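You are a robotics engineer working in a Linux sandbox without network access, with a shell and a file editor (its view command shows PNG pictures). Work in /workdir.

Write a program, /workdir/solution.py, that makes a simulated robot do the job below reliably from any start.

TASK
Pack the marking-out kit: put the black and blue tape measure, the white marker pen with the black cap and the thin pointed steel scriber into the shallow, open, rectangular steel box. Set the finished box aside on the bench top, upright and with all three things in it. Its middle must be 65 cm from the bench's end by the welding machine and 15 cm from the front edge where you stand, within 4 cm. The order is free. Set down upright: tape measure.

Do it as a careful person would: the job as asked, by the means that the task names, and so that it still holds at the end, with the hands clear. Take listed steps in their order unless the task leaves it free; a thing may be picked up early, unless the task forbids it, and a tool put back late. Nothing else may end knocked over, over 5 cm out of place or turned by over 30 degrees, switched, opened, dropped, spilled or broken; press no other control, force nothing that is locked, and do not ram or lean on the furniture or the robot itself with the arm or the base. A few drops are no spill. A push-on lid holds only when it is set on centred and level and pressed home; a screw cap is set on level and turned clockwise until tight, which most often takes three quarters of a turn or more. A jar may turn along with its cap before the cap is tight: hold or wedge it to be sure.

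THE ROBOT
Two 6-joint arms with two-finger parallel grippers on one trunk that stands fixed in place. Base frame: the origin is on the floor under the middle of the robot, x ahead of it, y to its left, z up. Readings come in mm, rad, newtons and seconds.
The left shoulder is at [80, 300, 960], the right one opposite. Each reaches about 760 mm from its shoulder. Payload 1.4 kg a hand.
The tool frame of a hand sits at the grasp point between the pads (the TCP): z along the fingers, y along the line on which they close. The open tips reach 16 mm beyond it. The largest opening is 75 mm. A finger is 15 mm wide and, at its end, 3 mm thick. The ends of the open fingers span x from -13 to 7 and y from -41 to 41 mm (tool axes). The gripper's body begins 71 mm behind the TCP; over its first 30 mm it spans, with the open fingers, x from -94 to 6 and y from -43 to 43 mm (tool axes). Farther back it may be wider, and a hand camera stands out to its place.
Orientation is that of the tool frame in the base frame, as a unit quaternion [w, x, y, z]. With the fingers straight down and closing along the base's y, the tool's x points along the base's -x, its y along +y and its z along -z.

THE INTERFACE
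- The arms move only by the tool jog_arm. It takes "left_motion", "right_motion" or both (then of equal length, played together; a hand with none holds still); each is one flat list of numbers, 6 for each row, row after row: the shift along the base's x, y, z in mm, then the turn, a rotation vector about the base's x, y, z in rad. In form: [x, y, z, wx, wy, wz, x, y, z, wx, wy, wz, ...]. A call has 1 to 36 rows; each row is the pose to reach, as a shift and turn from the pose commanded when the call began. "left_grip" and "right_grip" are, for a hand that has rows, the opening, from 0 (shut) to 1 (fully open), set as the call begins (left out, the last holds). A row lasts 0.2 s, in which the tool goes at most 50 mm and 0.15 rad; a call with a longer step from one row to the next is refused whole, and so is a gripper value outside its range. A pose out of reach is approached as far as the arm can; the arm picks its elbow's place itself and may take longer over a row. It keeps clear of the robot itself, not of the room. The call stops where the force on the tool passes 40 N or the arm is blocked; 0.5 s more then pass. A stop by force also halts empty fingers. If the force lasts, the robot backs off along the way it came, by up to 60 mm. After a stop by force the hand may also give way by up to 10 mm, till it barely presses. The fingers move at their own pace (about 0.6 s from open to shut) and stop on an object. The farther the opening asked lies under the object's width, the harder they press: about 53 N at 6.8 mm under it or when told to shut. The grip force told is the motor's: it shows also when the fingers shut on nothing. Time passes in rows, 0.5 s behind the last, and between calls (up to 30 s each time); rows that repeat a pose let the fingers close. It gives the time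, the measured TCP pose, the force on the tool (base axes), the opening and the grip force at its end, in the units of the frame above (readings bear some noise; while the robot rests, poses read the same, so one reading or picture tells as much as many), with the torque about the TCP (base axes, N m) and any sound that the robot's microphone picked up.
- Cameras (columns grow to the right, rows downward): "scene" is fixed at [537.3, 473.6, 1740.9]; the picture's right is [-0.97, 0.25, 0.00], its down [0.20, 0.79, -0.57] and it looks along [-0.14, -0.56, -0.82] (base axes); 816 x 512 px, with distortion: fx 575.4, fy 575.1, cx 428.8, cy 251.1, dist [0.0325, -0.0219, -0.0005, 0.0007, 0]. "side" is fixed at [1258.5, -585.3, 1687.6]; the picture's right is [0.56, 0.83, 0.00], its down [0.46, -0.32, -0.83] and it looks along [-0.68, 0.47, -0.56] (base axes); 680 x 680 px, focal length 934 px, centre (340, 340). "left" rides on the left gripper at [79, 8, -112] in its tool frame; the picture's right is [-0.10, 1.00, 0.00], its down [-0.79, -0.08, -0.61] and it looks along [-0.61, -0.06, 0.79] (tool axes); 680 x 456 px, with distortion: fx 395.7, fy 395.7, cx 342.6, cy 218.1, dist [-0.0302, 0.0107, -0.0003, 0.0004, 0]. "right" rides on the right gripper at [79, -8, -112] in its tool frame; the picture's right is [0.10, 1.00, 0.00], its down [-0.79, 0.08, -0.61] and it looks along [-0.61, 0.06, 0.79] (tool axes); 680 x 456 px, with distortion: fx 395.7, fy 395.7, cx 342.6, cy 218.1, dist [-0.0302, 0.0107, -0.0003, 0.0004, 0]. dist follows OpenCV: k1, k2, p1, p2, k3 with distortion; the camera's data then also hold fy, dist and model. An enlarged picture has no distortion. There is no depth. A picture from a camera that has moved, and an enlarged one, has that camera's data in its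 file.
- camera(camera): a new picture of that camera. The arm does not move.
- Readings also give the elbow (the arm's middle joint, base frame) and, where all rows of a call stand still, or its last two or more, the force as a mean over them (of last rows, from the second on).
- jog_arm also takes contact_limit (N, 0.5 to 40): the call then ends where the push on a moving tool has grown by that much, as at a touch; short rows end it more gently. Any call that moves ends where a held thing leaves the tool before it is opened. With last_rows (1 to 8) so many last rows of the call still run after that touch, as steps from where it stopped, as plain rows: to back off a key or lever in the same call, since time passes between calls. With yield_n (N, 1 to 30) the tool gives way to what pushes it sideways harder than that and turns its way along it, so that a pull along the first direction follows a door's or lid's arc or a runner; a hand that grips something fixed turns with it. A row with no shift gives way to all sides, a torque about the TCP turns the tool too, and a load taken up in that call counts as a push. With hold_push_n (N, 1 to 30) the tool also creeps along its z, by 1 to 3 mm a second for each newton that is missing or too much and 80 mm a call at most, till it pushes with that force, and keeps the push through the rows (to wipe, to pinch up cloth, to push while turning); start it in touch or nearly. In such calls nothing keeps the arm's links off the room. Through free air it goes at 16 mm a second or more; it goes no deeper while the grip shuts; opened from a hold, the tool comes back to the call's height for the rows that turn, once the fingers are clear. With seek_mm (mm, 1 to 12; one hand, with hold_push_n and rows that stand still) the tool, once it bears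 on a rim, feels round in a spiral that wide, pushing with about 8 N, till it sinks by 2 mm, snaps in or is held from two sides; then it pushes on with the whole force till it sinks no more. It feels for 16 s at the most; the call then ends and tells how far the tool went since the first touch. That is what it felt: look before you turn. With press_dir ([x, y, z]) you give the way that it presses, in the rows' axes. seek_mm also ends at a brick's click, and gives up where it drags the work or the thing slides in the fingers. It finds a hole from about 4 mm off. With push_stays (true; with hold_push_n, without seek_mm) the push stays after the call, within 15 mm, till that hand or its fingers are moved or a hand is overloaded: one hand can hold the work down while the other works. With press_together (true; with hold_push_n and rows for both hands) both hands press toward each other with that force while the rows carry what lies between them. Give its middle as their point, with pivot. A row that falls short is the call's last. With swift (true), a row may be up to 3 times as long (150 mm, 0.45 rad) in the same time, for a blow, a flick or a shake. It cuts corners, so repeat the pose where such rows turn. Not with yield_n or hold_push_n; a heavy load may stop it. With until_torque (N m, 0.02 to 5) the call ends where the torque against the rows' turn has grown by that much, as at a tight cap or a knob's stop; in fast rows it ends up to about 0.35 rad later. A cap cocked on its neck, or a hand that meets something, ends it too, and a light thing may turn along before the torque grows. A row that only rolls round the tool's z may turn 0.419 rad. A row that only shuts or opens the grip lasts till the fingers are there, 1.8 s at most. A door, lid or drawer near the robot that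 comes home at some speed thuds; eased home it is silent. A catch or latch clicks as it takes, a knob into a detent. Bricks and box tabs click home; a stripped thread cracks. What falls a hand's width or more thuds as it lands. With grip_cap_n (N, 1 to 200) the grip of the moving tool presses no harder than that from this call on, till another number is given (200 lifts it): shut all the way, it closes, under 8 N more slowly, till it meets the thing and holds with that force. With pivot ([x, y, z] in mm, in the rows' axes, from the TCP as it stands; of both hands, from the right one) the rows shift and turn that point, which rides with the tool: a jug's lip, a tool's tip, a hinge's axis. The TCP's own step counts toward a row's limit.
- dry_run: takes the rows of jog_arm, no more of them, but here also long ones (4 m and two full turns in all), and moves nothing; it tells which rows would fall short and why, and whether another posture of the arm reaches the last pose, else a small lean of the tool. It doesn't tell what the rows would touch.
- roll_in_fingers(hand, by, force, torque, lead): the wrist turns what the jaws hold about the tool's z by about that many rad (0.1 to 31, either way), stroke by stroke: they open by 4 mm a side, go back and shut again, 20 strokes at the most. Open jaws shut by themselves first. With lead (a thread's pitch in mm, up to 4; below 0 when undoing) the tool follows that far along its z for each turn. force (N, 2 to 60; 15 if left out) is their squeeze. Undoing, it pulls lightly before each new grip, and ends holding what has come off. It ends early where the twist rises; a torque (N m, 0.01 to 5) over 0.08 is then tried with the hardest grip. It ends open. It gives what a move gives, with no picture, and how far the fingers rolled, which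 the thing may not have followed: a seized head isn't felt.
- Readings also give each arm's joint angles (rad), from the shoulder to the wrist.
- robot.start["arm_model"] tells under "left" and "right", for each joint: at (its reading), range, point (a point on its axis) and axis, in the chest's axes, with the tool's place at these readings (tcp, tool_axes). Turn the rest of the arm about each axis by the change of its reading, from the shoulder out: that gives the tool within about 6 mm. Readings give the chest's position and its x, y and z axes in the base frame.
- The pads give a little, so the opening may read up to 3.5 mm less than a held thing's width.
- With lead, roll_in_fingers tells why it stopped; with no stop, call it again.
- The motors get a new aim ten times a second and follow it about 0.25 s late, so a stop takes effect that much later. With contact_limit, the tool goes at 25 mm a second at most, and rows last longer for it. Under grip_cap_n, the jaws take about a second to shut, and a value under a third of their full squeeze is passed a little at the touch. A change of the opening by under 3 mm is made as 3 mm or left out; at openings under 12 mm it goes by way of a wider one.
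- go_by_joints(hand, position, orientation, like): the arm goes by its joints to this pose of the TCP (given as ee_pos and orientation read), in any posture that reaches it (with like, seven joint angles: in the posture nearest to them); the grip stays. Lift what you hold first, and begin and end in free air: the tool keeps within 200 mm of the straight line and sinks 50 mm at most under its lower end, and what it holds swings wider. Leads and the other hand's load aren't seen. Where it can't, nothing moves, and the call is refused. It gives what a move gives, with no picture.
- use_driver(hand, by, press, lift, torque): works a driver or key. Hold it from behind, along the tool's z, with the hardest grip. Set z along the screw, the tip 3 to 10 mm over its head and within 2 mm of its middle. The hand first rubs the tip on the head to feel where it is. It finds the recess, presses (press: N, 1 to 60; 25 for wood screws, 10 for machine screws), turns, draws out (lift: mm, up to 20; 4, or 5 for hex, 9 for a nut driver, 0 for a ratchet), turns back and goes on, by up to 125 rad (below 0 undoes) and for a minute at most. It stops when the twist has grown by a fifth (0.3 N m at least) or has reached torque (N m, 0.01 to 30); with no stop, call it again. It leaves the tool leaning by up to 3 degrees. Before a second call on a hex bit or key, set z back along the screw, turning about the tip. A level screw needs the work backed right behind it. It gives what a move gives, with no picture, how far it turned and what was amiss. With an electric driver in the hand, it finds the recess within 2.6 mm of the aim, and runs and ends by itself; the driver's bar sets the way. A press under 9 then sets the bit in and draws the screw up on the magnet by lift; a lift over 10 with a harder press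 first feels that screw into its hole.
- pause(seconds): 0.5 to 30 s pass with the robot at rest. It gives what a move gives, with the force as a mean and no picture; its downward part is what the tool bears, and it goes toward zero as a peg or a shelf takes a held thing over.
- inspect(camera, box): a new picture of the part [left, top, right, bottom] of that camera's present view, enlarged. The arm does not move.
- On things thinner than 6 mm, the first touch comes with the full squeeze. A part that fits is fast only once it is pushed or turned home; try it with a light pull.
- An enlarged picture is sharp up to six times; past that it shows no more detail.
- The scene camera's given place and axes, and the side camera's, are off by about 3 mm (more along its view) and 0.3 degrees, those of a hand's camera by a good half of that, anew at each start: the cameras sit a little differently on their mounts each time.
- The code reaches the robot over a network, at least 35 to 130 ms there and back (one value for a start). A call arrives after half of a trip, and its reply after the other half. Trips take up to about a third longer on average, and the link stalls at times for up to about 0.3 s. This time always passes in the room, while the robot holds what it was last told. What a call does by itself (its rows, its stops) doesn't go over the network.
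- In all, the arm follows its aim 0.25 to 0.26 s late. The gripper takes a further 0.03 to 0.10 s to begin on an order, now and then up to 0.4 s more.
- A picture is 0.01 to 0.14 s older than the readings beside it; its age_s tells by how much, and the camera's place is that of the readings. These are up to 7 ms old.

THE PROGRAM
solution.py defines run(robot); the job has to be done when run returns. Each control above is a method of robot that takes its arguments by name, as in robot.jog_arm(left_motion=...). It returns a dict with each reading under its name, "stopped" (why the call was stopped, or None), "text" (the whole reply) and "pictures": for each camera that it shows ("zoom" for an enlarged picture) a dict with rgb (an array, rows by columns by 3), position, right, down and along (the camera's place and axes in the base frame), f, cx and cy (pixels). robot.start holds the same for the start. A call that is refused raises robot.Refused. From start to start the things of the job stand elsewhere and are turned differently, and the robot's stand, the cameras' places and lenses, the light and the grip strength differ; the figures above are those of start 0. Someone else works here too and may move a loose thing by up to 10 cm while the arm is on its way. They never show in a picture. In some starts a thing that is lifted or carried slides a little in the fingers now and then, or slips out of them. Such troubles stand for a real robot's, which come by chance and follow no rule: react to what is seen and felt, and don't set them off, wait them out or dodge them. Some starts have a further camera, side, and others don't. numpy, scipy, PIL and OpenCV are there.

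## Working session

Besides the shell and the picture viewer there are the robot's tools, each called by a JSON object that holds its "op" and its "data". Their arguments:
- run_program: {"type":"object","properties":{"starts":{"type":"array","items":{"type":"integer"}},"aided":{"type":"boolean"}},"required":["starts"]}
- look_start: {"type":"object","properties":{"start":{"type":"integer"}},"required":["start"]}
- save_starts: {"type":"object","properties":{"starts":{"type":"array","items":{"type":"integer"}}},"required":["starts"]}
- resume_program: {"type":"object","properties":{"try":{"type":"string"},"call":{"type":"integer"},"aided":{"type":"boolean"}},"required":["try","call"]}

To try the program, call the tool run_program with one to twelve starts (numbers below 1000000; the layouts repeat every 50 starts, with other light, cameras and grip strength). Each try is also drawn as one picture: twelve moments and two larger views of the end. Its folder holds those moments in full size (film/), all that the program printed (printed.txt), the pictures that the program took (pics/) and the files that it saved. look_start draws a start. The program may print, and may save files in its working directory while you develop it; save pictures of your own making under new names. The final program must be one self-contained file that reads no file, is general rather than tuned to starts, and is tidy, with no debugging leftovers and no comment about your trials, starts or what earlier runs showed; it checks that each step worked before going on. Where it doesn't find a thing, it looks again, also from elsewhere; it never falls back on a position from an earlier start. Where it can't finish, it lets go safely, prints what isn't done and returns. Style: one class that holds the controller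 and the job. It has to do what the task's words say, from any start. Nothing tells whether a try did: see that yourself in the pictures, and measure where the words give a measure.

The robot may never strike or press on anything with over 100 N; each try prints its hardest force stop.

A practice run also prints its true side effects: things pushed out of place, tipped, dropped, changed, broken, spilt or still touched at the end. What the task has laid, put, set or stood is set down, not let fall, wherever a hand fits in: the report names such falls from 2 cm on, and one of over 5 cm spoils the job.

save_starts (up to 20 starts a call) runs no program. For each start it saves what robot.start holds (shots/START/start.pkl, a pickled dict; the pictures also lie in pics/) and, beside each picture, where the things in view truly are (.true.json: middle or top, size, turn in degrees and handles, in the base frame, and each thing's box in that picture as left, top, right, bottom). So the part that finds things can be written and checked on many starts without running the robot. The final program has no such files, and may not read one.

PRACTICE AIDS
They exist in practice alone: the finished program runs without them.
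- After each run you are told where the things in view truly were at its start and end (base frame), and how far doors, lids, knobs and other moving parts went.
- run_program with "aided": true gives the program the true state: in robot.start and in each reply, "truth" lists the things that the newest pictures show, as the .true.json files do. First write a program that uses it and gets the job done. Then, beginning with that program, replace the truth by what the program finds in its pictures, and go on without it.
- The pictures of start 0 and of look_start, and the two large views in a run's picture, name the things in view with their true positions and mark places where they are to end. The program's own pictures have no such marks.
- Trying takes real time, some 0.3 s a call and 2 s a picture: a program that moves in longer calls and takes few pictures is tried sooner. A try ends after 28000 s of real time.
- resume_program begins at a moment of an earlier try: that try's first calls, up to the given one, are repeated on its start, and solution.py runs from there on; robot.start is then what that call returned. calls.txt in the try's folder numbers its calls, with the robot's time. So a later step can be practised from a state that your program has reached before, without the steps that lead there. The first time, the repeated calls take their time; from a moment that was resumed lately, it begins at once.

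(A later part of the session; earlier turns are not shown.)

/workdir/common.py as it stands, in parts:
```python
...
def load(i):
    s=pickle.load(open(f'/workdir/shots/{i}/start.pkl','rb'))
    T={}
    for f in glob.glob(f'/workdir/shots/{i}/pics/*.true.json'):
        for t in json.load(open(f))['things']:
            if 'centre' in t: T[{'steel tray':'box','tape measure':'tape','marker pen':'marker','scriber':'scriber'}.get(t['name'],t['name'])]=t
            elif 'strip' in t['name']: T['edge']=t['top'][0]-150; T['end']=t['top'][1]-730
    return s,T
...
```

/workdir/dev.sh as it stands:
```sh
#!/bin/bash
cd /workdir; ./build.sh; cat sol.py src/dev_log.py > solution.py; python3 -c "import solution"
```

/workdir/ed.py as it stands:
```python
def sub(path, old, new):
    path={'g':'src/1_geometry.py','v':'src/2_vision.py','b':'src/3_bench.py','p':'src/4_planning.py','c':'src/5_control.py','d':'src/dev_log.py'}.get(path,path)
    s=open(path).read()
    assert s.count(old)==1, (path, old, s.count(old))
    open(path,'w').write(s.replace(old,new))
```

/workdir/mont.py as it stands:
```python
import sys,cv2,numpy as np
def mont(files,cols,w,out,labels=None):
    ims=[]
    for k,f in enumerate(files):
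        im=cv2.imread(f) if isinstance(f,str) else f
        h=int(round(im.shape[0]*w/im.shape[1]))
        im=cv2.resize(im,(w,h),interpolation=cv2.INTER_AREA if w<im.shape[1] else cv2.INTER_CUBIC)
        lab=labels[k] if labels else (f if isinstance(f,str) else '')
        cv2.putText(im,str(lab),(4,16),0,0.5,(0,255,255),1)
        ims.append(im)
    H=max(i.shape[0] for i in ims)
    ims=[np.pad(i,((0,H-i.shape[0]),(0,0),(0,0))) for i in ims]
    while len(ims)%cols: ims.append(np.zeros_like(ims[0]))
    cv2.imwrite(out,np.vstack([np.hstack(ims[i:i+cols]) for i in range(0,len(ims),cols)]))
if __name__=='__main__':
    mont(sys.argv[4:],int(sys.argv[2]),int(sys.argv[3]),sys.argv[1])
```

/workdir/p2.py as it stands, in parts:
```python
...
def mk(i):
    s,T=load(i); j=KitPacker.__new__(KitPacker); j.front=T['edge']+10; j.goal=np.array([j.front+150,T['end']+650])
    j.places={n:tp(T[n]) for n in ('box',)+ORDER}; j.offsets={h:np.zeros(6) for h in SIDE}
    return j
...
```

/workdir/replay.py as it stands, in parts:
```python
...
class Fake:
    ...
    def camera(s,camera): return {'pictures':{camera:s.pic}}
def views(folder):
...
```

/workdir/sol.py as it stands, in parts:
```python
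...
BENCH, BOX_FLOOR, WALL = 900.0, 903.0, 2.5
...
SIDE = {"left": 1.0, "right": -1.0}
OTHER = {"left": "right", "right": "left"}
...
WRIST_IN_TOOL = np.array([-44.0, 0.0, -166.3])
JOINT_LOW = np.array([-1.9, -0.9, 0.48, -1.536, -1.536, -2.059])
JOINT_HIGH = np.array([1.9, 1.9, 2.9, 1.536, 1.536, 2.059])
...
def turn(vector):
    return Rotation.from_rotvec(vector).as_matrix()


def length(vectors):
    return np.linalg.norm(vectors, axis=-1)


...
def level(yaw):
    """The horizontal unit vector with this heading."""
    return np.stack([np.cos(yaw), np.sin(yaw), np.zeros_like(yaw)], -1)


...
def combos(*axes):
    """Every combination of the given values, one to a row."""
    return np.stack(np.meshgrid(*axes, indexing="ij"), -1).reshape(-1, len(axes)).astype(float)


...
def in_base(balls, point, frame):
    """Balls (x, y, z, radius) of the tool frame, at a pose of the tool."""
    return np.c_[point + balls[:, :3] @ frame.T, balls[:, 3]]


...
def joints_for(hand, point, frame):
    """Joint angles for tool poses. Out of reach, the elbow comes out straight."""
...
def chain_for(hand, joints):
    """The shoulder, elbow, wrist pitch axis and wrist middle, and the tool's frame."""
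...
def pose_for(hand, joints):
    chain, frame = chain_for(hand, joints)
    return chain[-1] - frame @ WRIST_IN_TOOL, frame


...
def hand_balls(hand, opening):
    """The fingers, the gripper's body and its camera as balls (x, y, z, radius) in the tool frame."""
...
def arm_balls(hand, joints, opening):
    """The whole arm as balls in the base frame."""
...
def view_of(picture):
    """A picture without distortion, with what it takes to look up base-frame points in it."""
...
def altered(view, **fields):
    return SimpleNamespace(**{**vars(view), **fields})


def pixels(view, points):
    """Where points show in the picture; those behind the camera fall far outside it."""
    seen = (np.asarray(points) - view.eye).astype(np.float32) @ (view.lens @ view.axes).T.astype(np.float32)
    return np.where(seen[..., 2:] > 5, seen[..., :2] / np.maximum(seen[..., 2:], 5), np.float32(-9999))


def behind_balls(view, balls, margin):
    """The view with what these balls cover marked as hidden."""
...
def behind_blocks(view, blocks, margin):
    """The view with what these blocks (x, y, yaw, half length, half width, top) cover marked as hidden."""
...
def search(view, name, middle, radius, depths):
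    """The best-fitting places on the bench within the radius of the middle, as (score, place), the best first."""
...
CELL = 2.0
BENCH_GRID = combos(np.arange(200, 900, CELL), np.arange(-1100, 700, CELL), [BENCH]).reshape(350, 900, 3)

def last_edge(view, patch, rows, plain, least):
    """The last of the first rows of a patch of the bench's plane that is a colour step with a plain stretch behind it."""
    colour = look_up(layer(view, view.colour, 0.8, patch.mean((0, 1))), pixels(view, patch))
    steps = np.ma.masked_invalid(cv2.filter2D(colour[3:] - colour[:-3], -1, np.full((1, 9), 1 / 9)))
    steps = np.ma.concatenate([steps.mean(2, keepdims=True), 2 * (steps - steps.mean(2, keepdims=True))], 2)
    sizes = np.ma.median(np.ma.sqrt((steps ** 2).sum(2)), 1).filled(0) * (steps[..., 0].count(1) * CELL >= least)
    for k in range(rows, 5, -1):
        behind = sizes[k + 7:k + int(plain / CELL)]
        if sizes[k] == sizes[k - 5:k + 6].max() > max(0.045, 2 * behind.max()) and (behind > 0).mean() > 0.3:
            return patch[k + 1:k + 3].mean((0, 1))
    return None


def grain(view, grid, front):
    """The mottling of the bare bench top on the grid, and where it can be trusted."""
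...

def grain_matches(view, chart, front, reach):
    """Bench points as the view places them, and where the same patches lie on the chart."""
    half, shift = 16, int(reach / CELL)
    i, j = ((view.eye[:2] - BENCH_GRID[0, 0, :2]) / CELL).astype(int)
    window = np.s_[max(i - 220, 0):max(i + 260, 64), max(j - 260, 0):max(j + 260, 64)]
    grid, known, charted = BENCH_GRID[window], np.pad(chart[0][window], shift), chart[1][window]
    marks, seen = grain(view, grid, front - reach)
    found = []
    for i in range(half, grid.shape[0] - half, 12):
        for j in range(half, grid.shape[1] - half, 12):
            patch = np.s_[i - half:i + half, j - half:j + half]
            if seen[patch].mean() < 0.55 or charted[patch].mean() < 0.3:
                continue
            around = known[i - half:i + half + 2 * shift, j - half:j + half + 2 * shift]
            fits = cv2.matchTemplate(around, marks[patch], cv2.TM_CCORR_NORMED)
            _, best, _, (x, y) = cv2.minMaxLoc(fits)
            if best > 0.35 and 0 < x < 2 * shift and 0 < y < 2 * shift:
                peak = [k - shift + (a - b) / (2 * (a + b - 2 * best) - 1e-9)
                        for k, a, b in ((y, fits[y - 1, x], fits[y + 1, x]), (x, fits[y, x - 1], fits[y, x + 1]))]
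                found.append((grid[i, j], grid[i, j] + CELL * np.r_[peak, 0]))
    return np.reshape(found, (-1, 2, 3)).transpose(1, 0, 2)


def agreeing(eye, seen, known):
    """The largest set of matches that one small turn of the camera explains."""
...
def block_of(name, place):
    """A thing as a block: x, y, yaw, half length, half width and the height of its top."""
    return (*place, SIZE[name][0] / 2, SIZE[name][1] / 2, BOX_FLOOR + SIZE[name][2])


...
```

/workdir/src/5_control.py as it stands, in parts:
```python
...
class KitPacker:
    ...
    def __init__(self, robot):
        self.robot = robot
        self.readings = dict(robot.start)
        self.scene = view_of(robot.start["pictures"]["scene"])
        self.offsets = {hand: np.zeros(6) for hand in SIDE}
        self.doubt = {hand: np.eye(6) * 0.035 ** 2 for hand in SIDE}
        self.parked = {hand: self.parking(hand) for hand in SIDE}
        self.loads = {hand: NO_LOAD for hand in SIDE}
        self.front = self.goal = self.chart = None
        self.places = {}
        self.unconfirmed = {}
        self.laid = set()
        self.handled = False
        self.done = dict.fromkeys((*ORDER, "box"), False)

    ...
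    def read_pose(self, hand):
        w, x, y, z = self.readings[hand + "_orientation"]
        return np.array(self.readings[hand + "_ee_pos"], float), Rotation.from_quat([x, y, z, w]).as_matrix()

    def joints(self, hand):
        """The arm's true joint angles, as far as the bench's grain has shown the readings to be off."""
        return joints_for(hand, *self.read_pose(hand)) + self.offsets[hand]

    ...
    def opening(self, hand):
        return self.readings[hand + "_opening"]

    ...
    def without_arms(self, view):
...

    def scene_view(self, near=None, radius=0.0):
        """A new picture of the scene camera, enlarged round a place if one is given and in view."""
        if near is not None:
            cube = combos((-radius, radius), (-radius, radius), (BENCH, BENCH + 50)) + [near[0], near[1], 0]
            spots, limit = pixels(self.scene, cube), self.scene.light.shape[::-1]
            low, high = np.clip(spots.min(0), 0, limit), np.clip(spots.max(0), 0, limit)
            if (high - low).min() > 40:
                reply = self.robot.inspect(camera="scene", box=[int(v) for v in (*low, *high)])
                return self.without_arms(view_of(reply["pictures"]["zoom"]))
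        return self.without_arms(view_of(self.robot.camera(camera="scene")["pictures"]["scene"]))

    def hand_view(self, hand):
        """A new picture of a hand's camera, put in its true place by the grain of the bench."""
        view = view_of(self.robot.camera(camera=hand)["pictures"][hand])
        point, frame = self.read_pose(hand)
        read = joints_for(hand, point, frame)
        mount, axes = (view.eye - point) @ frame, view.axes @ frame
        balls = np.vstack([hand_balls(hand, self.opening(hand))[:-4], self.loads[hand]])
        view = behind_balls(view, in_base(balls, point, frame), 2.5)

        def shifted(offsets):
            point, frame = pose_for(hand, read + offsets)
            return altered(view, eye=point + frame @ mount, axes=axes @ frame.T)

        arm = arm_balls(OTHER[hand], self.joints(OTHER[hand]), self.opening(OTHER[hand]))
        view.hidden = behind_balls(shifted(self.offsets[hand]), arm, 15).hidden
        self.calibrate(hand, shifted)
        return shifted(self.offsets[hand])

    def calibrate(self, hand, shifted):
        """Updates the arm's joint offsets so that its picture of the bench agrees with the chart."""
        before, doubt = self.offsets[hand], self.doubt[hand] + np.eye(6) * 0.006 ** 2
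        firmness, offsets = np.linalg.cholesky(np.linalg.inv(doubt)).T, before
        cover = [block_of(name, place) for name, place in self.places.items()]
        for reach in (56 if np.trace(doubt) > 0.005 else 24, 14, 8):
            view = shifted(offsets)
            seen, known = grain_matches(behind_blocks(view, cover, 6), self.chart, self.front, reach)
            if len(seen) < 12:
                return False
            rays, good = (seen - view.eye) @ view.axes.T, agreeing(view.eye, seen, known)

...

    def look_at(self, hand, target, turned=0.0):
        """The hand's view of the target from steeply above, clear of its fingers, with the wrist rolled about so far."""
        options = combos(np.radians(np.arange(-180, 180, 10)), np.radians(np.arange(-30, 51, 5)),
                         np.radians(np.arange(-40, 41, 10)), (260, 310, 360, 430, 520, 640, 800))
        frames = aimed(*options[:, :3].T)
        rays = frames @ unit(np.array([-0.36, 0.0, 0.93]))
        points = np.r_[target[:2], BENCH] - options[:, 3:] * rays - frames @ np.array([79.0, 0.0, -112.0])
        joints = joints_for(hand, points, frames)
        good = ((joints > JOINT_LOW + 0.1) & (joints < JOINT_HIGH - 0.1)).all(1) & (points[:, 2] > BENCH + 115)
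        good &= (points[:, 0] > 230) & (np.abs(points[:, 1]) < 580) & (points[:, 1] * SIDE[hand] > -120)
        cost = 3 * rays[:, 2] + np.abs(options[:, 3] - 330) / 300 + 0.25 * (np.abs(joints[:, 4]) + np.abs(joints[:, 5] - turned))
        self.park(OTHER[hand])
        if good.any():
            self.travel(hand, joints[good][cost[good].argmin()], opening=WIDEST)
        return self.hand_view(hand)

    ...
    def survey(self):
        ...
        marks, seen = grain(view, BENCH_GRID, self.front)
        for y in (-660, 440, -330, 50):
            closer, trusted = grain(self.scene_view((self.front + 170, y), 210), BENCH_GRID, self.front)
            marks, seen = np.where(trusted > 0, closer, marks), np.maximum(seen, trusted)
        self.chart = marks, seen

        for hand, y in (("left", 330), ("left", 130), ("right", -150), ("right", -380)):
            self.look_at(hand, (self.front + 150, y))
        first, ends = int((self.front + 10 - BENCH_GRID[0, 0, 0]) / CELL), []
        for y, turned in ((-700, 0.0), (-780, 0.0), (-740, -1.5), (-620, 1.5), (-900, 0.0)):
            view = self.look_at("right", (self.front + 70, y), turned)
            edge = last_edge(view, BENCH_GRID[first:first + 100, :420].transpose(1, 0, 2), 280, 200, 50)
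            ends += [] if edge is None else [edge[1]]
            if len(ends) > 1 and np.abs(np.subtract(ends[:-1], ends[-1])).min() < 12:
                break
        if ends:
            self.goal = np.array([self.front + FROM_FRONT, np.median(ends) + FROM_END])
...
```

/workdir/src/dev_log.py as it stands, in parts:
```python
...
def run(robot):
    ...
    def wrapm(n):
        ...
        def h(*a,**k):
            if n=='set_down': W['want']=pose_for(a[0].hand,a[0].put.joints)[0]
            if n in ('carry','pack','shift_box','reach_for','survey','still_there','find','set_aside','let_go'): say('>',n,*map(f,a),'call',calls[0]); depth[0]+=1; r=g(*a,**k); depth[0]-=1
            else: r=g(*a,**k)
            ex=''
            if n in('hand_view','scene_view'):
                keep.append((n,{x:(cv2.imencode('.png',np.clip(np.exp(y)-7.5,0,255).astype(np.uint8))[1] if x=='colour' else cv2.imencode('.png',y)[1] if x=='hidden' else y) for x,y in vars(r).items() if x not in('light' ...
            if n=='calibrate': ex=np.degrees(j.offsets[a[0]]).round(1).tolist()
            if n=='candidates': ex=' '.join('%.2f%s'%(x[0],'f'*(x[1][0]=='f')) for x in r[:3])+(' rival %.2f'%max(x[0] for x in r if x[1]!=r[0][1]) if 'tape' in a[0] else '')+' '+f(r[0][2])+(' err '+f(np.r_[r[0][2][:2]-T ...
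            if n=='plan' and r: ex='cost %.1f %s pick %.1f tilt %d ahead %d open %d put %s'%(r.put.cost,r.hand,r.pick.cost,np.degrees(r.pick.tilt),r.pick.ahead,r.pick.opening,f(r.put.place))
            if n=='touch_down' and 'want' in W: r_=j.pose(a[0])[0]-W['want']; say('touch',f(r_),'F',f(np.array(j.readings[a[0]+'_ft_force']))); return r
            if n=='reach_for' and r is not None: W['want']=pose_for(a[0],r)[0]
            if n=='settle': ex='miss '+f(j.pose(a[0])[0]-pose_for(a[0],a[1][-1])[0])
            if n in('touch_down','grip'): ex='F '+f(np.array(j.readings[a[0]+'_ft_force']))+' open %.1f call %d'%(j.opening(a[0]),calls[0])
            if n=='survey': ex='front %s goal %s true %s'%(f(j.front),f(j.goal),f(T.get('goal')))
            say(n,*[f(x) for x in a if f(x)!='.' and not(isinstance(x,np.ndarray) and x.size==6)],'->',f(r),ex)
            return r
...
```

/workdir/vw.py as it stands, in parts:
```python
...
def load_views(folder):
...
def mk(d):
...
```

```bash
cd /workdir; cat > g1.py <<'EOF'
from vw import *
import glob,os,re,json
from multiprocessing import Pool
cv2.setNumThreads(1)
def one(f):
    L=open(f'runs/{f}/log.txt').read(); V=load_views(f); front=V[6][4]
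    v=mk(V[0][1]); P=V[1][3]
    if 'box' in P: v=behind_blocks(v,[block_of('box',P['box'])],10)
    marks,seen=grain(v,BENCH_GRID,front)
    for k in range(1,5):
        c,t=grain(mk(V[k][1]),BENCH_GRID,front); marks,seen=np.where(t>0,c,marks),np.maximum(seen,t)
    out=[]; touches=[]; off={}; q=None
    for l in L.split('\n'):
        m=re.search(r'calibrate (\w+) -> (\w+) (\[.*\])',l)
        if m: off[m[1]]=np.radians(eval(m[3])); cal=m[2]=='True'
        m=re.search(r'^\s*reach_for (\w+) (scriber|marker) .*-> (\[.*\])',l)
        if m: h,q=m[1],np.array(eval(m[3]))
        m=re.search(r'touch \[(.*?)\]',l)
        if m and q is not None:
            t=np.array(eval(m[1])); p,fr=pose_for(h,q); touches.append((h,joints_for(h,p+t,fr)-off[h],p[2],len(out))); q=None
        m=re.search(r'hand_view (\w+) .*view (\d+) call (\d+)',l)
        if m and len(out)<45:
            hand,k,c=m[1],int(m[2]),int(m[3]); J=json.load(open(f'runs/{f}/pics/{c:03d}_{hand}.json')); w=mk(V[k][1])
            eye,axes=np.array(J['position']),np.array([J[x] for x in('right','down','along')])
            u,_,vt=np.linalg.svd(axes); axes=u@vt
            s=SIDE[hand]; J0=json.load(open(f'runs/{f}/pics/000_{hand}.json'))
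            A=np.array([[-.1*s,1,0],[-.79,-.08*s,-.61],[-.61,-.06*s,.79]]); u,_,vt=np.linalg.svd(A); A=u@vt
            mount=np.array([79,8*s,-112.]); fr=axes.T@A; read=joints_for(hand,eye-fr@mount,fr)
            rays=known=np.zeros((0,3))
            if cal:
                se,kn=grain_matches(behind_blocks(w,[block_of(n,p) for n,p in V[k][3].items()],6),(marks,seen),front,8)
                g=length(se-kn)<3.5; rays,known=(se[g]-w.eye)@w.axes.T,kn[g]
            out.append(dict(hand=hand,k=k,read=read,A=A,mount=mount,rays=rays,known=known,off=off[hand],cal=cal))
    # things seen by the scene camera against the truth
    ref=[(n,V[k][3][n][:2],V[k][2][n][:2]) for k in (20,) for n in V[k][3] if n in V[k][2]]
    return f,dict(views=out,touches=touches,eye=v.eye,axes=v.axes,ref=ref)
if __name__=='__main__':
    F=sorted(os.path.basename(os.path.dirname(p)) for pat in sys.argv[2:] for p in glob.glob(f'runs/{pat}/views.pkl'))
    with Pool(2) as p: pickle.dump(dict(p.map(one,F)),open(sys.argv[1],'wb'))
EOF
time python3 g1.py g.pkl '017*' '016*'
cat > g2.py <<'EOF'
from sol import *
import pickle,sys
from multiprocessing import Pool
D=pickle.load(open('g.pkl','rb'))
def torque(h,q):
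    ch,fr=chain_for(h,q); o=level(q[0]); tcp=ch[-1]-fr@WRIST_IN_TOOL; r=[c@o for c in ch]+[tcp@o]
    ms=[(1.0,(r[0]+r[1])/2,0),(1.0,(r[1]+r[2])/2,1),(0.4,r[3],2),(0.7,(r[3]+r[4])/2,2)]
    return np.array([0,*[sum(m*(x-r[j]) for m,x,a in ms if a>=j) for j in range(3)],0,0])/1000
def true(mode,h,q,x):
    if mode=='A': return pose_for(h,q+x[:6])
    if mode=='Ag': return pose_for(h,q+x[:6]+np.r_[0,x[6:9],0,0]*torque(h,q))
    p,f=pose_for(h,q)
    if mode=='B': return p+f@x[3:6]*100,f@turn(x[:3])
    if mode=='C': return p+x[3:6]*100,turn(x[:3])@f
    if mode=='AB':
        p,f=pose_for(h,q+x[:6]); return p+f@x[9:12]*100,f@turn(x[6:9])
def fit(a):
    f,mode=a; d=D[f]
    def res(X,raw=False):
        R=[]; Tt=[]; sc=X[:6]; eye=d['eye']+sc[:3]*100; rot=turn(sc[3:])
        def fix(k):
            w=(k-d['eye'])@rot.T; return eye+w*(k[:,2:]-eye[2])/w[:,2:]
        for i,h in enumerate(SIDE):
            x=X[6+18*i:18+18*i]; m=X[18+18*i:24+18*i]
            for v in d['views']:
                if v['hand']!=h or len(v['rays'])<12: continue
                p,fr=true(mode,h,v['read'],x); e=p+fr@(v['mount']+m[:3]*100); w=v['rays']@v['A']@(fr@turn(m[3:])).T
                r=(e+w*(BENCH-e[2])/w[:,2:]-fix(v['known']))[:,:2].ravel()
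                R.append(r if raw else r/np.sqrt(len(r)/12))
            Tt+=[true(mode,h,q,x)[0][2]-z for hh,q,z,_ in d['touches'] if hh==h]
        if raw: return np.sqrt(np.mean([np.mean(r**2) for r in R])),np.array(Tt)
        ref=[(fix(np.r_[s,912][None])[0,:2]-t)/1.5 for n,s,t in d['ref'] if length(s-t)<14]
        return np.r_[np.concatenate(R)/1.5,np.ravel(ref),sc[:3]/.035,sc[3:]/.005,X[6:18]/.1,X[24:36]/.1,X[18:21]/.018,X[21:24]/.003,X[36:39]/.018,X[39:42]/.003]
    r=least_squares(res,np.zeros(42),x_scale=.01,max_nfev=8); return (r.x,*res(r.x,True))
if __name__=='__main__':
    M=sys.argv[1:]; F=[f for f in D if f[:3]=='017']
    with Pool(2) as p: R=p.map(fit,[(f,m) for f in F for m in M])
    for i,f in enumerate(F):
        print(f[9:].ljust(4),' | '.join('%s %.1f t%s'%(m,R[i*len(M)+k][1],R[i*len(M)+k][2].round().astype(int)[:4].tolist()) for k,m in enumerate(M)),np.degrees(R[i*len(M)][0][6:15]).round(1))
EOF
time python3 g2.py Ag A B C AB
```

```text
multiprocessing.pool.RemoteTraceback: 
"""
Traceback (most recent call last):
  File "/workdir/g1.py", line 23, in one
    hand,k,c=m[1],int(m[2]),int(m[3]); J=json.load(open(f'runs/{f}/pics/{c:03d}_{hand}.json')); w=mk(V[k][1])
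                                                   ~~~~^^^^^^^^^^^^^^^^^^^^^^^^^^^^^^^^^^^^^^
FileNotFoundError: [Errno 2] No such file or directory: 'runs/016_start120/pics/009_left.json'
"""

The above exception was the direct cause of the following exception:

Traceback (most recent call last):
  File "/workdir/g1.py", line 39, in <module>
    with Pool(2) as p: pickle.dump(dict(p.map(one,F)),open(sys.argv[1],'wb'))
                                        ~~~~~^^^^^^^
FileNotFoundError: [Errno 2] No such file or directory: 'runs/016_start120/pics/009_left.json'

real	0m1.450s
user	0m2.125s
sys	0m0.341s
Traceback (most recent call last):
  File "/workdir/g2.py", line 4, in <module>
    D=pickle.load(open('g.pkl','rb'))
                  ~~~~^^^^^^^^^^^^^^
FileNotFoundError: [Errno 2] No such file or directory: 'g.pkl'

real	0m0.338s
user	0m0.478s
sys	0m0.032s
```

```bash
cd /workdir; for f in runs/016_start120 runs/017_start1*; do echo $f $(ls $f/pics | wc -l) $(ls $f/pics | grep -E 'left.json' | head -4); done; df -h /workdir | tail -1; du -sh runs
```

```text
runs/016_start120 126 000_left.json 011_left.json 015_left.json 045_left.json
runs/017_start152 128 000_left.json 012_left.json 014_left.json 045_left.json
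runs/017_start155 122 000_left.json 012_left.json 015_left.json 045_left.json
runs/017_start156 120 000_left.json 012_left.json 015_left.json 045_left.json
runs/017_start161 162 000_left.json 012_left.json 014_left.json 045_left.json
runs/017_start166 466 000_left.json 012_left.json 014_left.json 049_left.json
runs/017_start167 120 000_left.json 011_left.json 014_left.json 044_left.json
runs/017_start170 122 000_left.json 011_left.json 014_left.json 043_left.json
runs/017_start175 312 000_left.json 012_left.json 015_left.json 047_left.json
runs/017_start182 136 000_left.json 012_left.json 014_left.json 046_left.json
runs/017_start183 180 000_left.json 011_left.json 014_left.json 047_left.json
runs/017_start189 122 000_left.json 011_left.json 014_left.json 044_left.json
/dev/vda        252G  4.5G   77G   6% /
2.7G	runs
```

```bash
cd /workdir; python3 - <<'EOF'
from ed import sub
sub('g1.py',"J=json.load(open(f'runs/{f}/pics/{c:03d}_{hand}.json'))","J=json.load(open(sorted(glob.glob(f'runs/{f}/pics/*_{hand}.json'))[1+sum(o['hand']==hand for o in out)]))")
EOF
grep -c 'hand_view left' runs/017_start152/log.txt; ls runs/017_start152/pics/*left.json | wc -l; time python3 g1.py g.pkl '017*' '016*'; time python3 g2.py Ag A B C AB
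```

```text
8
9
152  Ag 1.4 t[1, -3] | A 1.5 t[0, -3] | B 5.5 t[-14, -9] | C 2.7 t[0, 3] | AB 1.5 t[-1, -4] [ 0.6  1.3 -3.1  2.7 -0.6 -0.8  0.3  1.9  4.5]
155  Ag 1.7 t[-3, -5] | A 1.7 t[-2, -4] | B 4.9 t[-8, -8] | C 2.2 t[-2, -1] | AB 1.7 t[-3, -5] [ 0.3  0.8  0.8  1.8  0.2 -1.2  0.3 -3.1 -4.3]
156  Ag 1.6 t[-5, -6] | A 2.0 t[-4, -4] | B 6.5 t[8, 11] | C 3.5 t[-9, -6] | AB 2.0 t[-1, -1] [-0.5 -4.4  7.  -4.5 -0.2  2.1  2.8 -7.4 12.2]
161  Ag 1.6 t[-8, -13, 5] | A 1.9 t[-2, 1, 1] | B 3.8 t[12, 5, 3] | C 2.3 t[-10, -13, 3] | AB 1.9 t[5, 6, 6] [-0.4 -5.9  8.8 -5.3  0.7 -1.1  3.8 -8.3  1. ]
166  Ag 1.1 t[-4, -1, 0] | A 1.2 t[-3, -1, 1] | B 2.1 t[-1, -1, -7] | C 1.2 t[-2, -1, 0] | AB 1.2 t[-1, 2, -1] [ 0.4 -3.   2.3 -0.5 -0.3  1.4  2.3 -0.6 -3. ]
167  Ag 2.0 t[2, -1] | A 2.2 t[-1, -7] | B 11.6 t[-26, -5] | C 3.3 t[9, 17] | AB 2.2 t[0, -6] [ 0.9  6.  -7.4  5.9 -0.   3.3 -2.4  5.1 21.5]
170  Ag 1.5 t[-1, -3] | A 1.7 t[-1, -3] | B 4.6 t[0, 0] | C 3.0 t[4, 5] | AB 1.7 t[1, -1] [ 0.6 -1.3 -1.7  1.5 -1.1 -1.   1.9  2.   4.2]
175  Ag 7.3 t[13, 89, 41] | A 8.4 t[-8, 50, 3] | B 14.9 t[8, 38, -2] | C 10.7 t[-8, 23, -16] | AB 8.5 t[4, 62, 15] [  1.3  16.9  -0.7 -10.6  -3.3  -4.3 -26.3  35.2  13.5]
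182  Ag 1.4 t[-1, -2] | A 1.5 t[-3, -5] | B 5.3 t[-8, -3] | C 2.0 t[-2, 0] | AB 1.4 t[1, -4] [ 0.6  0.9 -1.6  2.  -0.5 -0.4 -0.4  2.5  4.5]
183  Ag 1.9 t[-7, -11] | A 2.0 t[-1, -3] | B 8.4 t[22, 5] | C 4.9 t[1, -13] | AB 2.0 t[1, -3] [ -1.6  -6.7  13.   -6.6   1.7   0.6   5.1 -20.   13.3]
189  Ag 1.2 t[-3, -2] | A 1.3 t[-1, -1] | B 3.8 t[1, 2] | C 1.7 t[-1, 0] | AB 1.2 t[2, 2] [-0.4 -2.4  2.  -0.9  1.6 -0.7  1.7 -0.8 -0.5]
7    Ag 1.4 t[-3, -4] | A 1.5 t[-3, -4] | B 4.7 t[-7, -4] | C 2.5 t[-4, -3] | AB 1.5 t[-1, -1] [ 0.5  0.8 -1.1  1.   1.2 -1.4 -0.1  0.5  0.2]
real	0m16.347s
user	0m29.722s
sys	0m0.649s

real	1m36.370s
user	3m8.974s
sys	0m0.089s
```

```bash
cd /workdir; cat > g3.py <<'EOF'
from g2 import *
d=D['017_start175']; allv=list(d['views'])
d['views']=[v for v in allv if v['k']<30]
X,rms,T=fit(('017_start175','A')); print(rms,T,np.degrees(X[6:12]).round(1),np.degrees(X[24:30]).round(1),X[:3]*100,np.degrees(X[3:6]))
for v in allv[:24]:
    if v['hand']!='left': continue
    p,fr=pose_for('left',v['read']+X[6:12]); p2,fr2=pose_for('left',v['read']+v['off']); p0,_=pose_for('left',v['read'])
    print(v['k'],len(v['rays']),v['read'].round(2),'global',(p-p0).round(),'filter',(p2-p0).round(),np.degrees(Rotation.from_matrix(fr2@fr.T).as_rotvec()).round(1))
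EOF
python3 g3.py
```

```text
1.9758556284548696 [-3.27060086 36.73500201 -3.19782921] [ 1.1 -1.8  3.  -3.4 -3.1 -4.8] [ 0.7  0.1  1.2 -2.3 -0.7 -1.4] [-8.64236608  0.17089915 -7.29339433] [-0.15328777 -0.40738648  0.22939001]
5 103 [-0.12  0.72  0.62  1.39  0.26  1.78] global [ 1.  2. -1.] filter [-9.  3. 12.] [ 1.5  0.5 -0.3]
6 73 [-0.09  0.87  0.5   1.36 -0.3  -1.73] global [ 8.  3. 11.] filter [-5.  5. 19.] [0.9 1.1 0.2]
23 107 [ 0.25  0.71  0.68  1.46 -0.33 -1.38] global [7. 3. 9.] filter [-8. 12. 18.] [ 0.8 -0.2  0.2]
24 76 [-0.27  0.81  0.86  1.08  0.78 -1.09] global [ 7. -1. -1.] filter [-8.  3.  5.] [ 0.1 -0.9  0.1]
25 17 [-0.33  0.82  0.83  0.81 -0.52  0.7 ] global [-1.  0.  8.] filter [-12.   7.  11.] [ 0.6 -1.7  0.2]
28 21 [-0.75  0.83  0.53  1.5   0.48  1.97] global [ 3.  2. -2.] filter [-12.   4.   3.] [-0.5 -0.3 -0.5]
32 68 [-0.43  1.    0.24  1.4   0.18  1.87] global [4. 2. 2.] filter [-2. -0. 49.] [-2.2 -5.7  0. ]
33 0 [-0.37  0.88  0.94  0.51  0.13 -0.22] global [ 3. -2.  7.] filter [-7. -3. 53.] [-2.  -5.8  0.1]
38 51 [-0.43  1.    0.32  1.42  0.14  1.89] global [4. 2. 2.] filter [-4.  1. 27.] [-1.1 -2.8 -0.3]
39 0 [-0.37  0.89  0.84  0.55  0.13 -0.22] global [ 3. -2.  7.] filter [-13.  -1.  32.] [-1.  -2.8 -0.3]
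44 63 [-0.43  1.01  0.24  1.42  0.15  1.89] global [4. 1. 2.] filter [-2. -0. 43.] [-1.9 -4.9 -0.1]
45 0 [-0.36  0.88  0.95  0.5   0.1  -0.21] global [ 2. -2.  7.] filter [-11.  -2.  46.] [-1.7 -4.9 -0.1]
50 46 [-0.42  0.99  0.24  1.45  0.15  1.86] global [4. 1. 2.] filter [-3.  1. 35.] [-1.3 -3.7 -0.1]
51 0 [-0.35  0.85  1.06  0.37  0.06 -0.18] global [ 1. -1.  8.] filter [-16.   0.  38.] [-1.2 -3.7 -0. ]
56 16 [-0.4   1.02  0.24  1.47  0.13  1.84] global [4. 1. 2.] filter [  3. -10.  38.] [-0.8 -5.6 -2.3]
57 0 [-0.42  0.91  0.82  0.64  0.34 -0.46] global [ 5. -3.  6.] filter [ -5. -10.  41.] [-0.6 -5.3 -1.7]
62 47 [-0.4   0.98  0.24  1.46  0.14  1.84] global [4. 1. 2.] filter [-4.  1. 24.] [-0.4 -2.2 -0.2]
63 0 [-0.42  0.84  1.05  0.36  0.27 -0.38] global [ 3. -2.  7.] filter [-17.   3.  26.] [-0.6 -2.1 -0.1]
68 14 [-0.44  1.01  0.24  1.42  0.15  1.88] global [4. 1. 2.] filter [-0. -8. 27.] [ 0.1 -3.5 -2.6]
```

```bash
cd /workdir; cat > g4.py <<'EOF'
from sol import *
import pickle,sys
from multiprocessing import Pool
D=pickle.load(open('g.pkl','rb'))
def on_bench(e,w): return e+w*(BENCH-e[...,2:])/w[...,2:]
NOM=np.array([(-.4,.7,1.1,1.0,0,0),(.4,.7,1.1,1.0,0,0)])
def replay(a):
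    f,(tip,sd,mnt,noise,along)=a; d=D[f]; V=[]; X=np.zeros(30); out=dict(t=[],old=[],v=[],ref=[],ref0=[],shift=[])
    def fix(X,k): return on_bench(d['eye']+X[:3],(k-d['eye'])@turn(X[3:6]).T)
    def miss(X,v):
        i=v['hand']=='right'; p,fr=pose_for(v['hand'],v['read']+X[6+6*i:12+6*i]); m=X[18+6*i:24+6*i]
        return (on_bench(p+fr@(v['mount']+m[:3]),v['rays']@v['A']@(fr@turn(m[3:])).T)-fix(X,v['known']))[:,:2]
    def res(X):
        R=[miss(X,v).ravel()/np.sqrt(max(1.5,len(v['rays'])/12))/noise for v in V]
        for i,h in enumerate(SIDE): R.append(((pose_for(h,NOM+X[6+6*i:12+6*i])[0]-pose_for(h,NOM)[0])/tip).ravel())
        return np.r_[np.concatenate(R),d['axes']@X[:3]/[3,3,along],X[3:6]/.005,X[6:18]/sd,X[18:]/np.tile([1.8]*3+[.003]*3,2)/mnt]
    for n,v in enumerate(d['views'][:22]):
        if f=='017_start175' and v['k']>=32: break
        if len(v['rays'])>=12:
            if n>=4: out['v'].append(np.sqrt((miss(X,v)**2).mean()))
            V.append(v); X=least_squares(res,X,x_scale=np.tile([3]*3+[.01]*3,5)*np.r_[np.ones(6),np.tile([.003]*3+[1]*3,2),np.ones(12)],max_nfev=4).x
        for h,q,z,m in d['touches']:
            if m==n+1: i=h=='right'; out['t'].append(pose_for(h,q+X[6+6*i:12+6*i])[0][2]-z); out['old'].append(pose_for(h,q+v['off'])[0][2]-z)
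        if n==5:
            for nm,s,t in d['ref']:
                if length(s-t)<14: out['ref'].append(length(fix(X,np.r_[s,900.])[:2]-t)); out['ref0'].append(length(s-t))
    for i,h in enumerate(SIDE): out['shift']+=list((pose_for(h,NOM+X[6+6*i:12+6*i])[0]-pose_for(h,NOM)[0]).ravel())
    return out
if __name__=='__main__':
    for cfg in eval(sys.argv[1]):
        with Pool(2) as p: R=p.map(replay,[(f,cfg) for f in D])
        g=lambda k:np.concatenate([r[k] for r in R]); rms=lambda k:np.sqrt((g(k)**2).mean())
        print(cfg,'touch %.1f±%.1f max %.0f (old %.1f±%.1f)'%(g('t').mean(),g('t').std(),abs(g('t')).max(),g('old').mean(),g('old').std()),'next view %.1f'%rms('v'),'things %.1f (raw %.1f)'%(rms('ref'),rms('ref0')),'shift sd %.1f'%rms('shift'))
EOF
time python3 g4.py '[(6,.05,1,1.5,7),(6,.05,.01,1.5,7),(3,.05,.01,1.5,7),(99,.05,.01,1.5,7),(4,.05,.01,3,7),(4,.04,1,2.5,7)]'
```

```text
(6, 0.05, 1, 1.5, 7) touch -2.1±1.8 max 6 (old -1.2±4.3) next view 5.1 things 6.4 (raw 6.3) shift sd 7.0
(6, 0.05, 0.01, 1.5, 7) touch -1.3±1.6 max 6 (old -1.2±4.3) next view 5.1 things 7.3 (raw 6.3) shift sd 8.0
(3, 0.05, 0.01, 1.5, 7) touch -1.3±1.6 max 6 (old -1.2±4.3) next view 5.2 things 6.3 (raw 6.3) shift sd 7.2
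(99, 0.05, 0.01, 1.5, 7) touch -1.3±1.6 max 6 (old -1.2±4.3) next view 5.2 things 8.8 (raw 6.3) shift sd 8.3
(4, 0.05, 0.01, 3, 7) touch -1.1±1.5 max 5 (old -1.2±4.3) next view 5.1 things 5.5 (raw 6.3) shift sd 6.2
Still running in the background as job /tmp/bash_jobs.1000/04f79ac5affe (pid 5506).
```

```bash
cd /workdir; kill -- -$(cat /tmp/bash_jobs.1000/04f79ac5affe/pid) 2>/dev/null; cat > g5.py <<'EOF'
from sol import *
import pickle,sys
from multiprocessing import Pool
D=pickle.load(open('g.pkl','rb'))
def on_bench(e,w): return e+w*(BENCH-e[...,2:])/w[...,2:]
NOM=np.array([(-.4,.7,1.1,1.0,0,0),(.4,.7,1.1,1.0,0,0)])
def replay(a):
    f,(tip,sd,noise,along,walk)=a; d=D[f]; X=np.zeros(18); out=dict(t=[],old=[],v=[],ref=[],ref0=[],shift=[])
    def fix(X,k): return on_bench(d['eye']+X[:3],(k-d['eye'])@turn(X[3:6]).T)
    def miss(X,v):
        i=v['hand']=='right'; p,fr=pose_for(v['hand'],v['read']+X[6+6*i:12+6*i])
        return (on_bench(p+fr@v['mount'],v['rays']@v['A']@fr.T)-fix(X,v['known']))[:,:2]
    def prior(X):
        R=[((pose_for(h,NOM+X[6+6*i:12+6*i])[0]-pose_for(h,NOM)[0])/tip).ravel() for i,h in enumerate(SIDE)]
        return np.r_[np.concatenate(R),d['axes']@X[:3]/[3,3,along],X[3:6]/.005,X[6:18]/sd]
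    J=least_squares(prior,X).jac; xs=np.r_[[3]*3,[.01]*15]
    for n,v in enumerate(d['views'][:40]):
        if f=='017_start175' and v['k']>=32: break
        if len(v['rays'])>=12:
            if n>=6: out['v'].append(np.sqrt((miss(X,v)**2).mean()))
            C=np.linalg.inv(J.T@J)+np.diag(np.r_[np.zeros(6),np.full(12,walk**2)]); F=np.linalg.cholesky(np.linalg.inv(C)).T; X0=X
            r=least_squares(lambda X:np.r_[miss(X,v).ravel()/np.sqrt(max(1.5,len(v['rays'])/12))/noise,F@(X-X0)],X,x_scale=xs); X,J=r.x,r.jac
        for h,q,z,m in d['touches']:
            if m==n+1: i=h=='right'; out['t'].append(pose_for(h,q+X[6+6*i:12+6*i])[0][2]-z); out['old'].append(pose_for(h,q+v['off'])[0][2]-z)
        if n==5:
            for nm,s,t in d['ref']:
                if length(s-t)<14: out['ref'].append(length(fix(X,np.r_[s,900.])[:2]-t)); out['ref0'].append(length(s-t))
    for i,h in enumerate(SIDE): out['shift']+=list((pose_for(h,NOM+X[6+6*i:12+6*i])[0]-pose_for(h,NOM)[0]).ravel())
    return out
if __name__=='__main__':
    for cfg in eval(sys.argv[1]):
        with Pool(2) as p: R=p.map(replay,[(f,cfg) for f in D])
        g=lambda k:np.concatenate([r[k] for r in R]); rms=lambda k:np.sqrt((g(k)**2).mean())
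        print(cfg,'touch %.1f±%.1f max %.0f (old %.1f±%.1f)'%(g('t').mean(),g('t').std(),abs(g('t')).max(),g('old').mean(),g('old').std()),'next view',np.percentile(g('v'),[50,90,99]).round(1),'things %.1f (raw %.1f)'%(rms('ref'),rms('ref0')),'shift sd %.1f'%rms('shift'),flush=True)
EOF
time python3 g5.py '[(4,.05,3,7,0),(4,.05,3,7,.001),(4,.05,3,7,.003),(4,.05,2,7,.001),(2.5,.05,3,7,0),(4,.05,5,7,0),(4,.05,3,4,0),(99,.04,3,5,0),(4,.035,3,6,0.0005)]'
```

```text
(4, 0.05, 3, 7, 0) touch -1.0±1.6 max 5 (old -0.9±4.4) next view [ 2.8  7.7 15.8] things 5.5 (raw 6.3) shift sd 6.5
(4, 0.05, 3, 7, 0.001) touch -0.7±1.7 max 5 (old -0.9±4.4) next view [ 2.9  7.3 18.8] things 5.3 (raw 6.3) shift sd 5.7
(4, 0.05, 3, 7, 0.003) touch -0.7±2.0 max 6 (old -0.9±4.4) next view [ 3.4  7.3 17.5] things 4.8 (raw 6.3) shift sd 5.0
(4, 0.05, 2, 7, 0.001) touch -0.8±1.7 max 5 (old -0.9±4.4) next view [ 3.   7.2 18.1] things 5.7 (raw 6.3) shift sd 6.2
(2.5, 0.05, 3, 7, 0) touch -0.8±1.7 max 5 (old -0.9±4.4) next view [ 2.8  7.8 18. ] things 5.4 (raw 6.3) shift sd 5.6
(4, 0.05, 5, 7, 0) touch -0.8±1.7 max 4 (old -0.9±4.4) next view [ 2.9  7.8 16.9] things 4.9 (raw 6.3) shift sd 5.4
(4, 0.05, 3, 4, 0) touch -1.0±1.6 max 5 (old -0.9±4.4) next view [ 2.7  7.6 14.9] things 5.3 (raw 6.3) shift sd 6.5
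(99, 0.04, 3, 5, 0) touch -1.1±1.6 max 6 (old -0.9±4.4) next view [ 2.7  7.5 14.1] things 6.9 (raw 6.3) shift sd 7.6
(4, 0.035, 3, 6, 0.0005) touch -0.9±1.6 max 4 (old -0.9±4.4) next view [ 2.8  7.4 14.8] things 5.4 (raw 6.3) shift sd 6.1
real	0m27.572s
user	0m49.077s
sys	0m0.291s
```

```bash
cd /workdir; cat > /tmp/e.py <<'EOF'
from ed import sub
import re
sub('b','''def last_edge(''','''# The errors that are estimated: the scene camera's shift and turn, and what each arm's joint readings are off by.
JOINT_ERRORS = {"left": slice(6, 12), "right": slice(12, 18)}
DRIFT = np.diag([0.0] * 6 + [0.0007 ** 2] * 12)


def first_doubt(scene):
    """The covariance of the errors before any picture. The joints' errors turn a hand more than they shift its fingertips."""
    postures = combos((-0.4, 0.4), [0.7], [1.1], [1.0], [0], [0])

    def surprise(errors):
        shifts = [pose_for(hand, postures + errors[part])[0] - pose_for(hand, postures)[0] for hand, part in JOINT_ERRORS.items()]
        return np.r_[scene.axes @ errors[:3] / (3, 3, 6), errors[3:6] / 0.005, errors[6:] / 0.04, np.ravel(shifts) / 4]

    slopes = np.array([surprise(1e-4 * nudge) / 1e-4 for nudge in np.eye(18)])
    return np.linalg.inv(slopes @ slopes.T)


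def on_bench(eye, ways):
    return eye + ways * (BENCH - eye[2]) / ways[..., 2:]


def recast(scene, errors, points):
    """Where points of the bench top truly lie that the scene camera, taken as given, puts here."""
    return on_bench(scene.eye + errors[:3], (points - scene.eye) @ turn(errors[3:6]).T)


def last_edge(''')
sub('b','''def grain_matches(view, chart, front, reach):
    """Bench points as the view places them, and where the same patches lie on the chart."""''','''def grain_matches(view, cells, chart, front, reach):
    """Bench points as the view places them, and where the same patches lie on the chart, whose cells truly lie as given."""''')
sub('b','''    grid, known, charted = BENCH_GRID[window], np''','''    grid, known, charted = cells[window], np''')
sub('b','grid[i, j] + CELL * np.r_[peak, 0]','BENCH_GRID[window][i, j] + CELL * np.r_[peak, 0]')
s=open('src/5_control.py').read()
a=s.index('    def scene_view('); b=s.index('    def look_at(')
s=s[:a]+'''    def scene_view(self, near=None, radius=0.0):
        """A new picture of the scene camera, enlarged round a place if one is given and in view."""
        picture = None
        if near is not None:
            cube = combos((-radius, radius), (-radius, radius), (BENCH, BENCH + 50)) + [near[0], near[1], 0]
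            spots, limit = pixels(self.scene, cube), self.scene.light.shape[::-1]
            low, high = np.clip(spots.min(0), 0, limit), np.clip(spots.max(0), 0, limit)
            if (high - low).min() > 40:
                picture = self.robot.inspect(camera="scene", box=[int(v) for v in (*low, *high)])["pictures"]["zoom"]
        view = view_of(picture or self.robot.camera(camera="scene")["pictures"]["scene"])
        return self.without_arms(altered(view, eye=view.eye + self.errors[:3], axes=view.axes @ turn(self.errors[3:6]).T))

    def hand_view(self, hand):
        """A new picture of a hand's camera, put in its true place by the grain of the bench."""
        view = view_of(self.robot.camera(camera=hand)["pictures"][hand])
        point, frame = self.read_pose(hand)
        read = joints_for(hand, point, frame)
        mount, axes = (view.eye - point) @ frame, view.axes @ frame
        balls = np.vstack([hand_balls(hand, self.opening(hand))[:-4], self.loads[hand]])
        view = behind_balls(view, in_base(balls, point, frame), 2.5)

        def shifted(errors):
            point, frame = pose_for(hand, read + errors[JOINT_ERRORS[hand]])
            return altered(view, eye=point + frame @ mount, axes=axes @ frame.T)

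        arm = arm_balls(OTHER[hand], self.joints(OTHER[hand]), self.opening(OTHER[hand]))
        view.hidden = behind_balls(shifted(self.errors), arm, 15).hidden
        if self.calibrate(shifted, 24 if hand in self.calibrated else 56):
            self.calibrated.add(hand)
        return shifted(self.errors)

    def calibrate(self, shifted, widest):
        """Updates the errors so that a hand's view, as shifted by them, agrees with the chart. Returns whether it could."""
        firmness, errors = np.linalg.cholesky(np.linalg.inv(self.doubt + DRIFT)).T, self.errors
        cover = [block_of(name, place) for name, place in self.places.items()]
        for reach in (widest, 14, 8):
            view = behind_blocks(shifted(errors), cover, 6)
            seen, known = grain_matches(view, recast(self.scene, errors, BENCH_GRID), self.chart, self.front, reach)
            if len(seen) < 12:
                return False
            rays, good = (seen - view.eye) @ view.axes.T, agreeing(view.eye, seen, recast(self.scene, errors, known))

            def misses(errors):
                view = shifted(errors)
                return (on_bench(view.eye, rays @ view.axes) - recast(self.scene, errors, known))[:, :2]

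            for limit in (6.0, 4.0):
                if good.sum() < 10:
                    return False
                weight = 1 / np.sqrt(max(13.0, 0.75 * good.sum()))
                fit = least_squares(lambda x: np.r_[weight * misses(x)[good].ravel(), firmness @ (x - self.errors)],
                                    errors, x_scale=[3.0] * 3 + [0.01] * 15)
                errors, good = fit.x, length(misses(fit.x)) < limit
        if good.mean() < 0.5:
            return False
        self.errors, self.doubt = errors, np.linalg.inv(fit.jac.T @ fit.jac)
        return True

'''+s[b:]
s=s.replace('self.offsets[hand]','self.offsets(hand)')
open('src/5_control.py','w').write(s)
sub('c','''        self.offsets = {hand: np.zeros(6) for hand in SIDE}
        self.doubt = {hand: np.eye(6) * 0.035 ** 2 for hand in SIDE}
''','''        self.errors, self.doubt, self.calibrated = np.zeros(18), first_doubt(self.scene), set()
''')
sub('c','''    def joints(self, hand):
        """The arm's true joint angles, as far as the bench's grain has shown the readings to be off."""
''','''    def offsets(self, hand):
        return self.errors[JOINT_ERRORS[hand]]

    def joints(self, hand):
        """The arm's true joint angles, as far as the bench's grain has shown the readings to be off."""
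''')
sub('c','''        good = ((joints > JOINT_LOW + 0.1) & (joints < JOINT_HIGH - 0.1)).all(1) & (points[:, 2] > BENCH + 115)
''','''        good = (np.minimum(joints - JOINT_LOW - self.offsets(hand).clip(0), JOINT_HIGH - joints) > 0.1).all(1)
        good &= points[:, 2] > BENCH + 115
''')
sub('c','''        first, ends = int(''','''        self.front = recast(self.scene, self.errors, edge)[0]
        first, ends = int(''')
sub('d',"ex=np.degrees(j.offsets[a[0]]).round(1).tolist()","ex=str(np.degrees(j.offsets(W['hand'])).round(1).tolist())+' scene %s'%np.r_[j.errors[:3],np.degrees(j.errors[3:6])].round(1).tolist(); a=(W['hand'],)")
sub('d',"            if n=='set_down':","            if n=='hand_view': W['hand']=a[0]\n            if n=='set_down':")
sub('p2.py',"j.offsets={h:np.zeros(6) for h in SIDE}","j.errors=np.zeros(18)")
EOF
python3 /tmp/e.py; ./dev.sh; sed -n '/survey ->/,/pack scriber/p' runs/017_start166/log.txt | grep -E 'candidates scriber|view' | sed -E 's/ +/ /g; s/-> \. //' | paste - - | cut -c1-190 | head -24;  python3 vw.py 3 520 017_start166:24,25,26,27,28,29
```

```text
 scene_view [577.1, -19.4, 1.6] 230.00 view 11 call 22	 scene_view view 12 call 23
 scene_view [647.5, -304.2, 0.4] 76.00 view 13 call 24	 scene_view view 14 call 25
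 scene_view [590.3, 155.1, 2.8] 107.50 view 15 call 26	 scene_view view 16 call 27
 candidates scriber (611.00,0) 620 0.50 0.44 0.40 [486.8, 246.1, 4.8] err [8.0, -39.0, 4.0] z905	 scene_view [486.8, 246.1, 4.8] 115.00 view 17 call 28
 candidates scriber [486.8, 246.1, 4.8] 40 0.69 0.59 0.44 [494.0, 261.9, 4.7] err [15.0, -23.0, -2.0] z905	 scene_view [803.3, 591.5, 4.9] 115.00 view 18 call 29
 candidates scriber [803.3, 591.5, 4.9] 40 0.66 0.62 0.47 [813.5, 529.0, 1.6] err [334.0, 244.0, -1.0] z905	 scene_view [487.0, 315.2, 1.5] 115.00 view 19 call 30
 candidates scriber [487.0, 315.2, 1.5] 40 0.67 0.60 0.21 [493.6, 267.3, 4.7] err [15.0, -18.0, -0.0] z905	 hand_view right view 20 call 32
 candidates scriber (591.00,0) 170 0.28 0.26 0.25 [586.0, -83.0, 3.7] err [107.0, -368.0, -58.0] z905	 hand_view right view 21 call 34
 candidates scriber (591.00,-160) 170 0.31 0.24 0.23 [563.8, -323.9, 3.4] err [85.0, -609.0, -77.0] z905	 hand_view left view 22 call 37
 candidates scriber (591.00,160) 170 0.29 0.28 0.27 [485.1, 161.4, 1.7] err [6.0, -124.0, 7.0] z905	 hand_view right view 23 call 40
 candidates scriber (591.00,-320) 170 0.34 0.33 0.27 [525.2, -166.5, 2.8] err [46.0, -451.0, 72.0] z905	 hand_view right view 24 call 42
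 candidates scriber (591.00,-480) 170 0.53 0.50 0.34 [743.4, -504.3, 4.9] err [264.0, -789.0, 13.0] z905	 hand_view left view 25 call 45
 candidates scriber (591.00,320) 170 0.68 0.66 0.47 [477.0, 290.8, 1.6] err [-2.0, 6.0, -0.0] z905	 hand_view left view 26 call 47
 candidates scriber (591.00,480) 170 0.69 0.54 0.53 [568.0, 639.8, 4.2] err [89.0, 355.0, -28.0] z905	 hand_view left view 27 call 49
 candidates scriber (661.00,0) 170 0.37 0.37 0.32 [775.7, 98.2, 6.2] err [297.0, -187.0, 84.0] z905	 hand_view right view 28 call 52
 candidates scriber (661.00,-160) 170 0.30 0.28 0.27 [532.4, -74.9, 4.8] err [53.0, -360.0, 7.0] z905	 hand_view left view 29 call 55
 candidates scriber (661.00,160) 170 0.36 0.29 0.27 [810.3, 125.6, 0.9] err [331.0, -159.0, -41.0] z905	 hand_view right view 30 call 58
 candidates scriber (661.00,-320) 170 0.34 0.33 0.31 [802.6, -304.1, 0.7] err [324.0, -589.0, -49.0] z905	 hand_view right view 31 call 60
 candidates scriber (661.00,-480) 170 0.67 0.53 0.50 [796.0, -398.0, 4.6] err [317.0, -683.0, -5.0] z905	 hand_view left view 32 call 63
 candidates scriber (661.00,320) 170 0.66 0.59 0.50 [551.8, 450.1, 3.2] err [73.0, 165.0, -89.0] z905	 hand_view left view 33 call 65
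 candidates scriber (661.00,480) 170 0.74 0.65 0.63 [567.4, 631.3, 4.3] err [88.0, 346.0, -21.0] z905	
```

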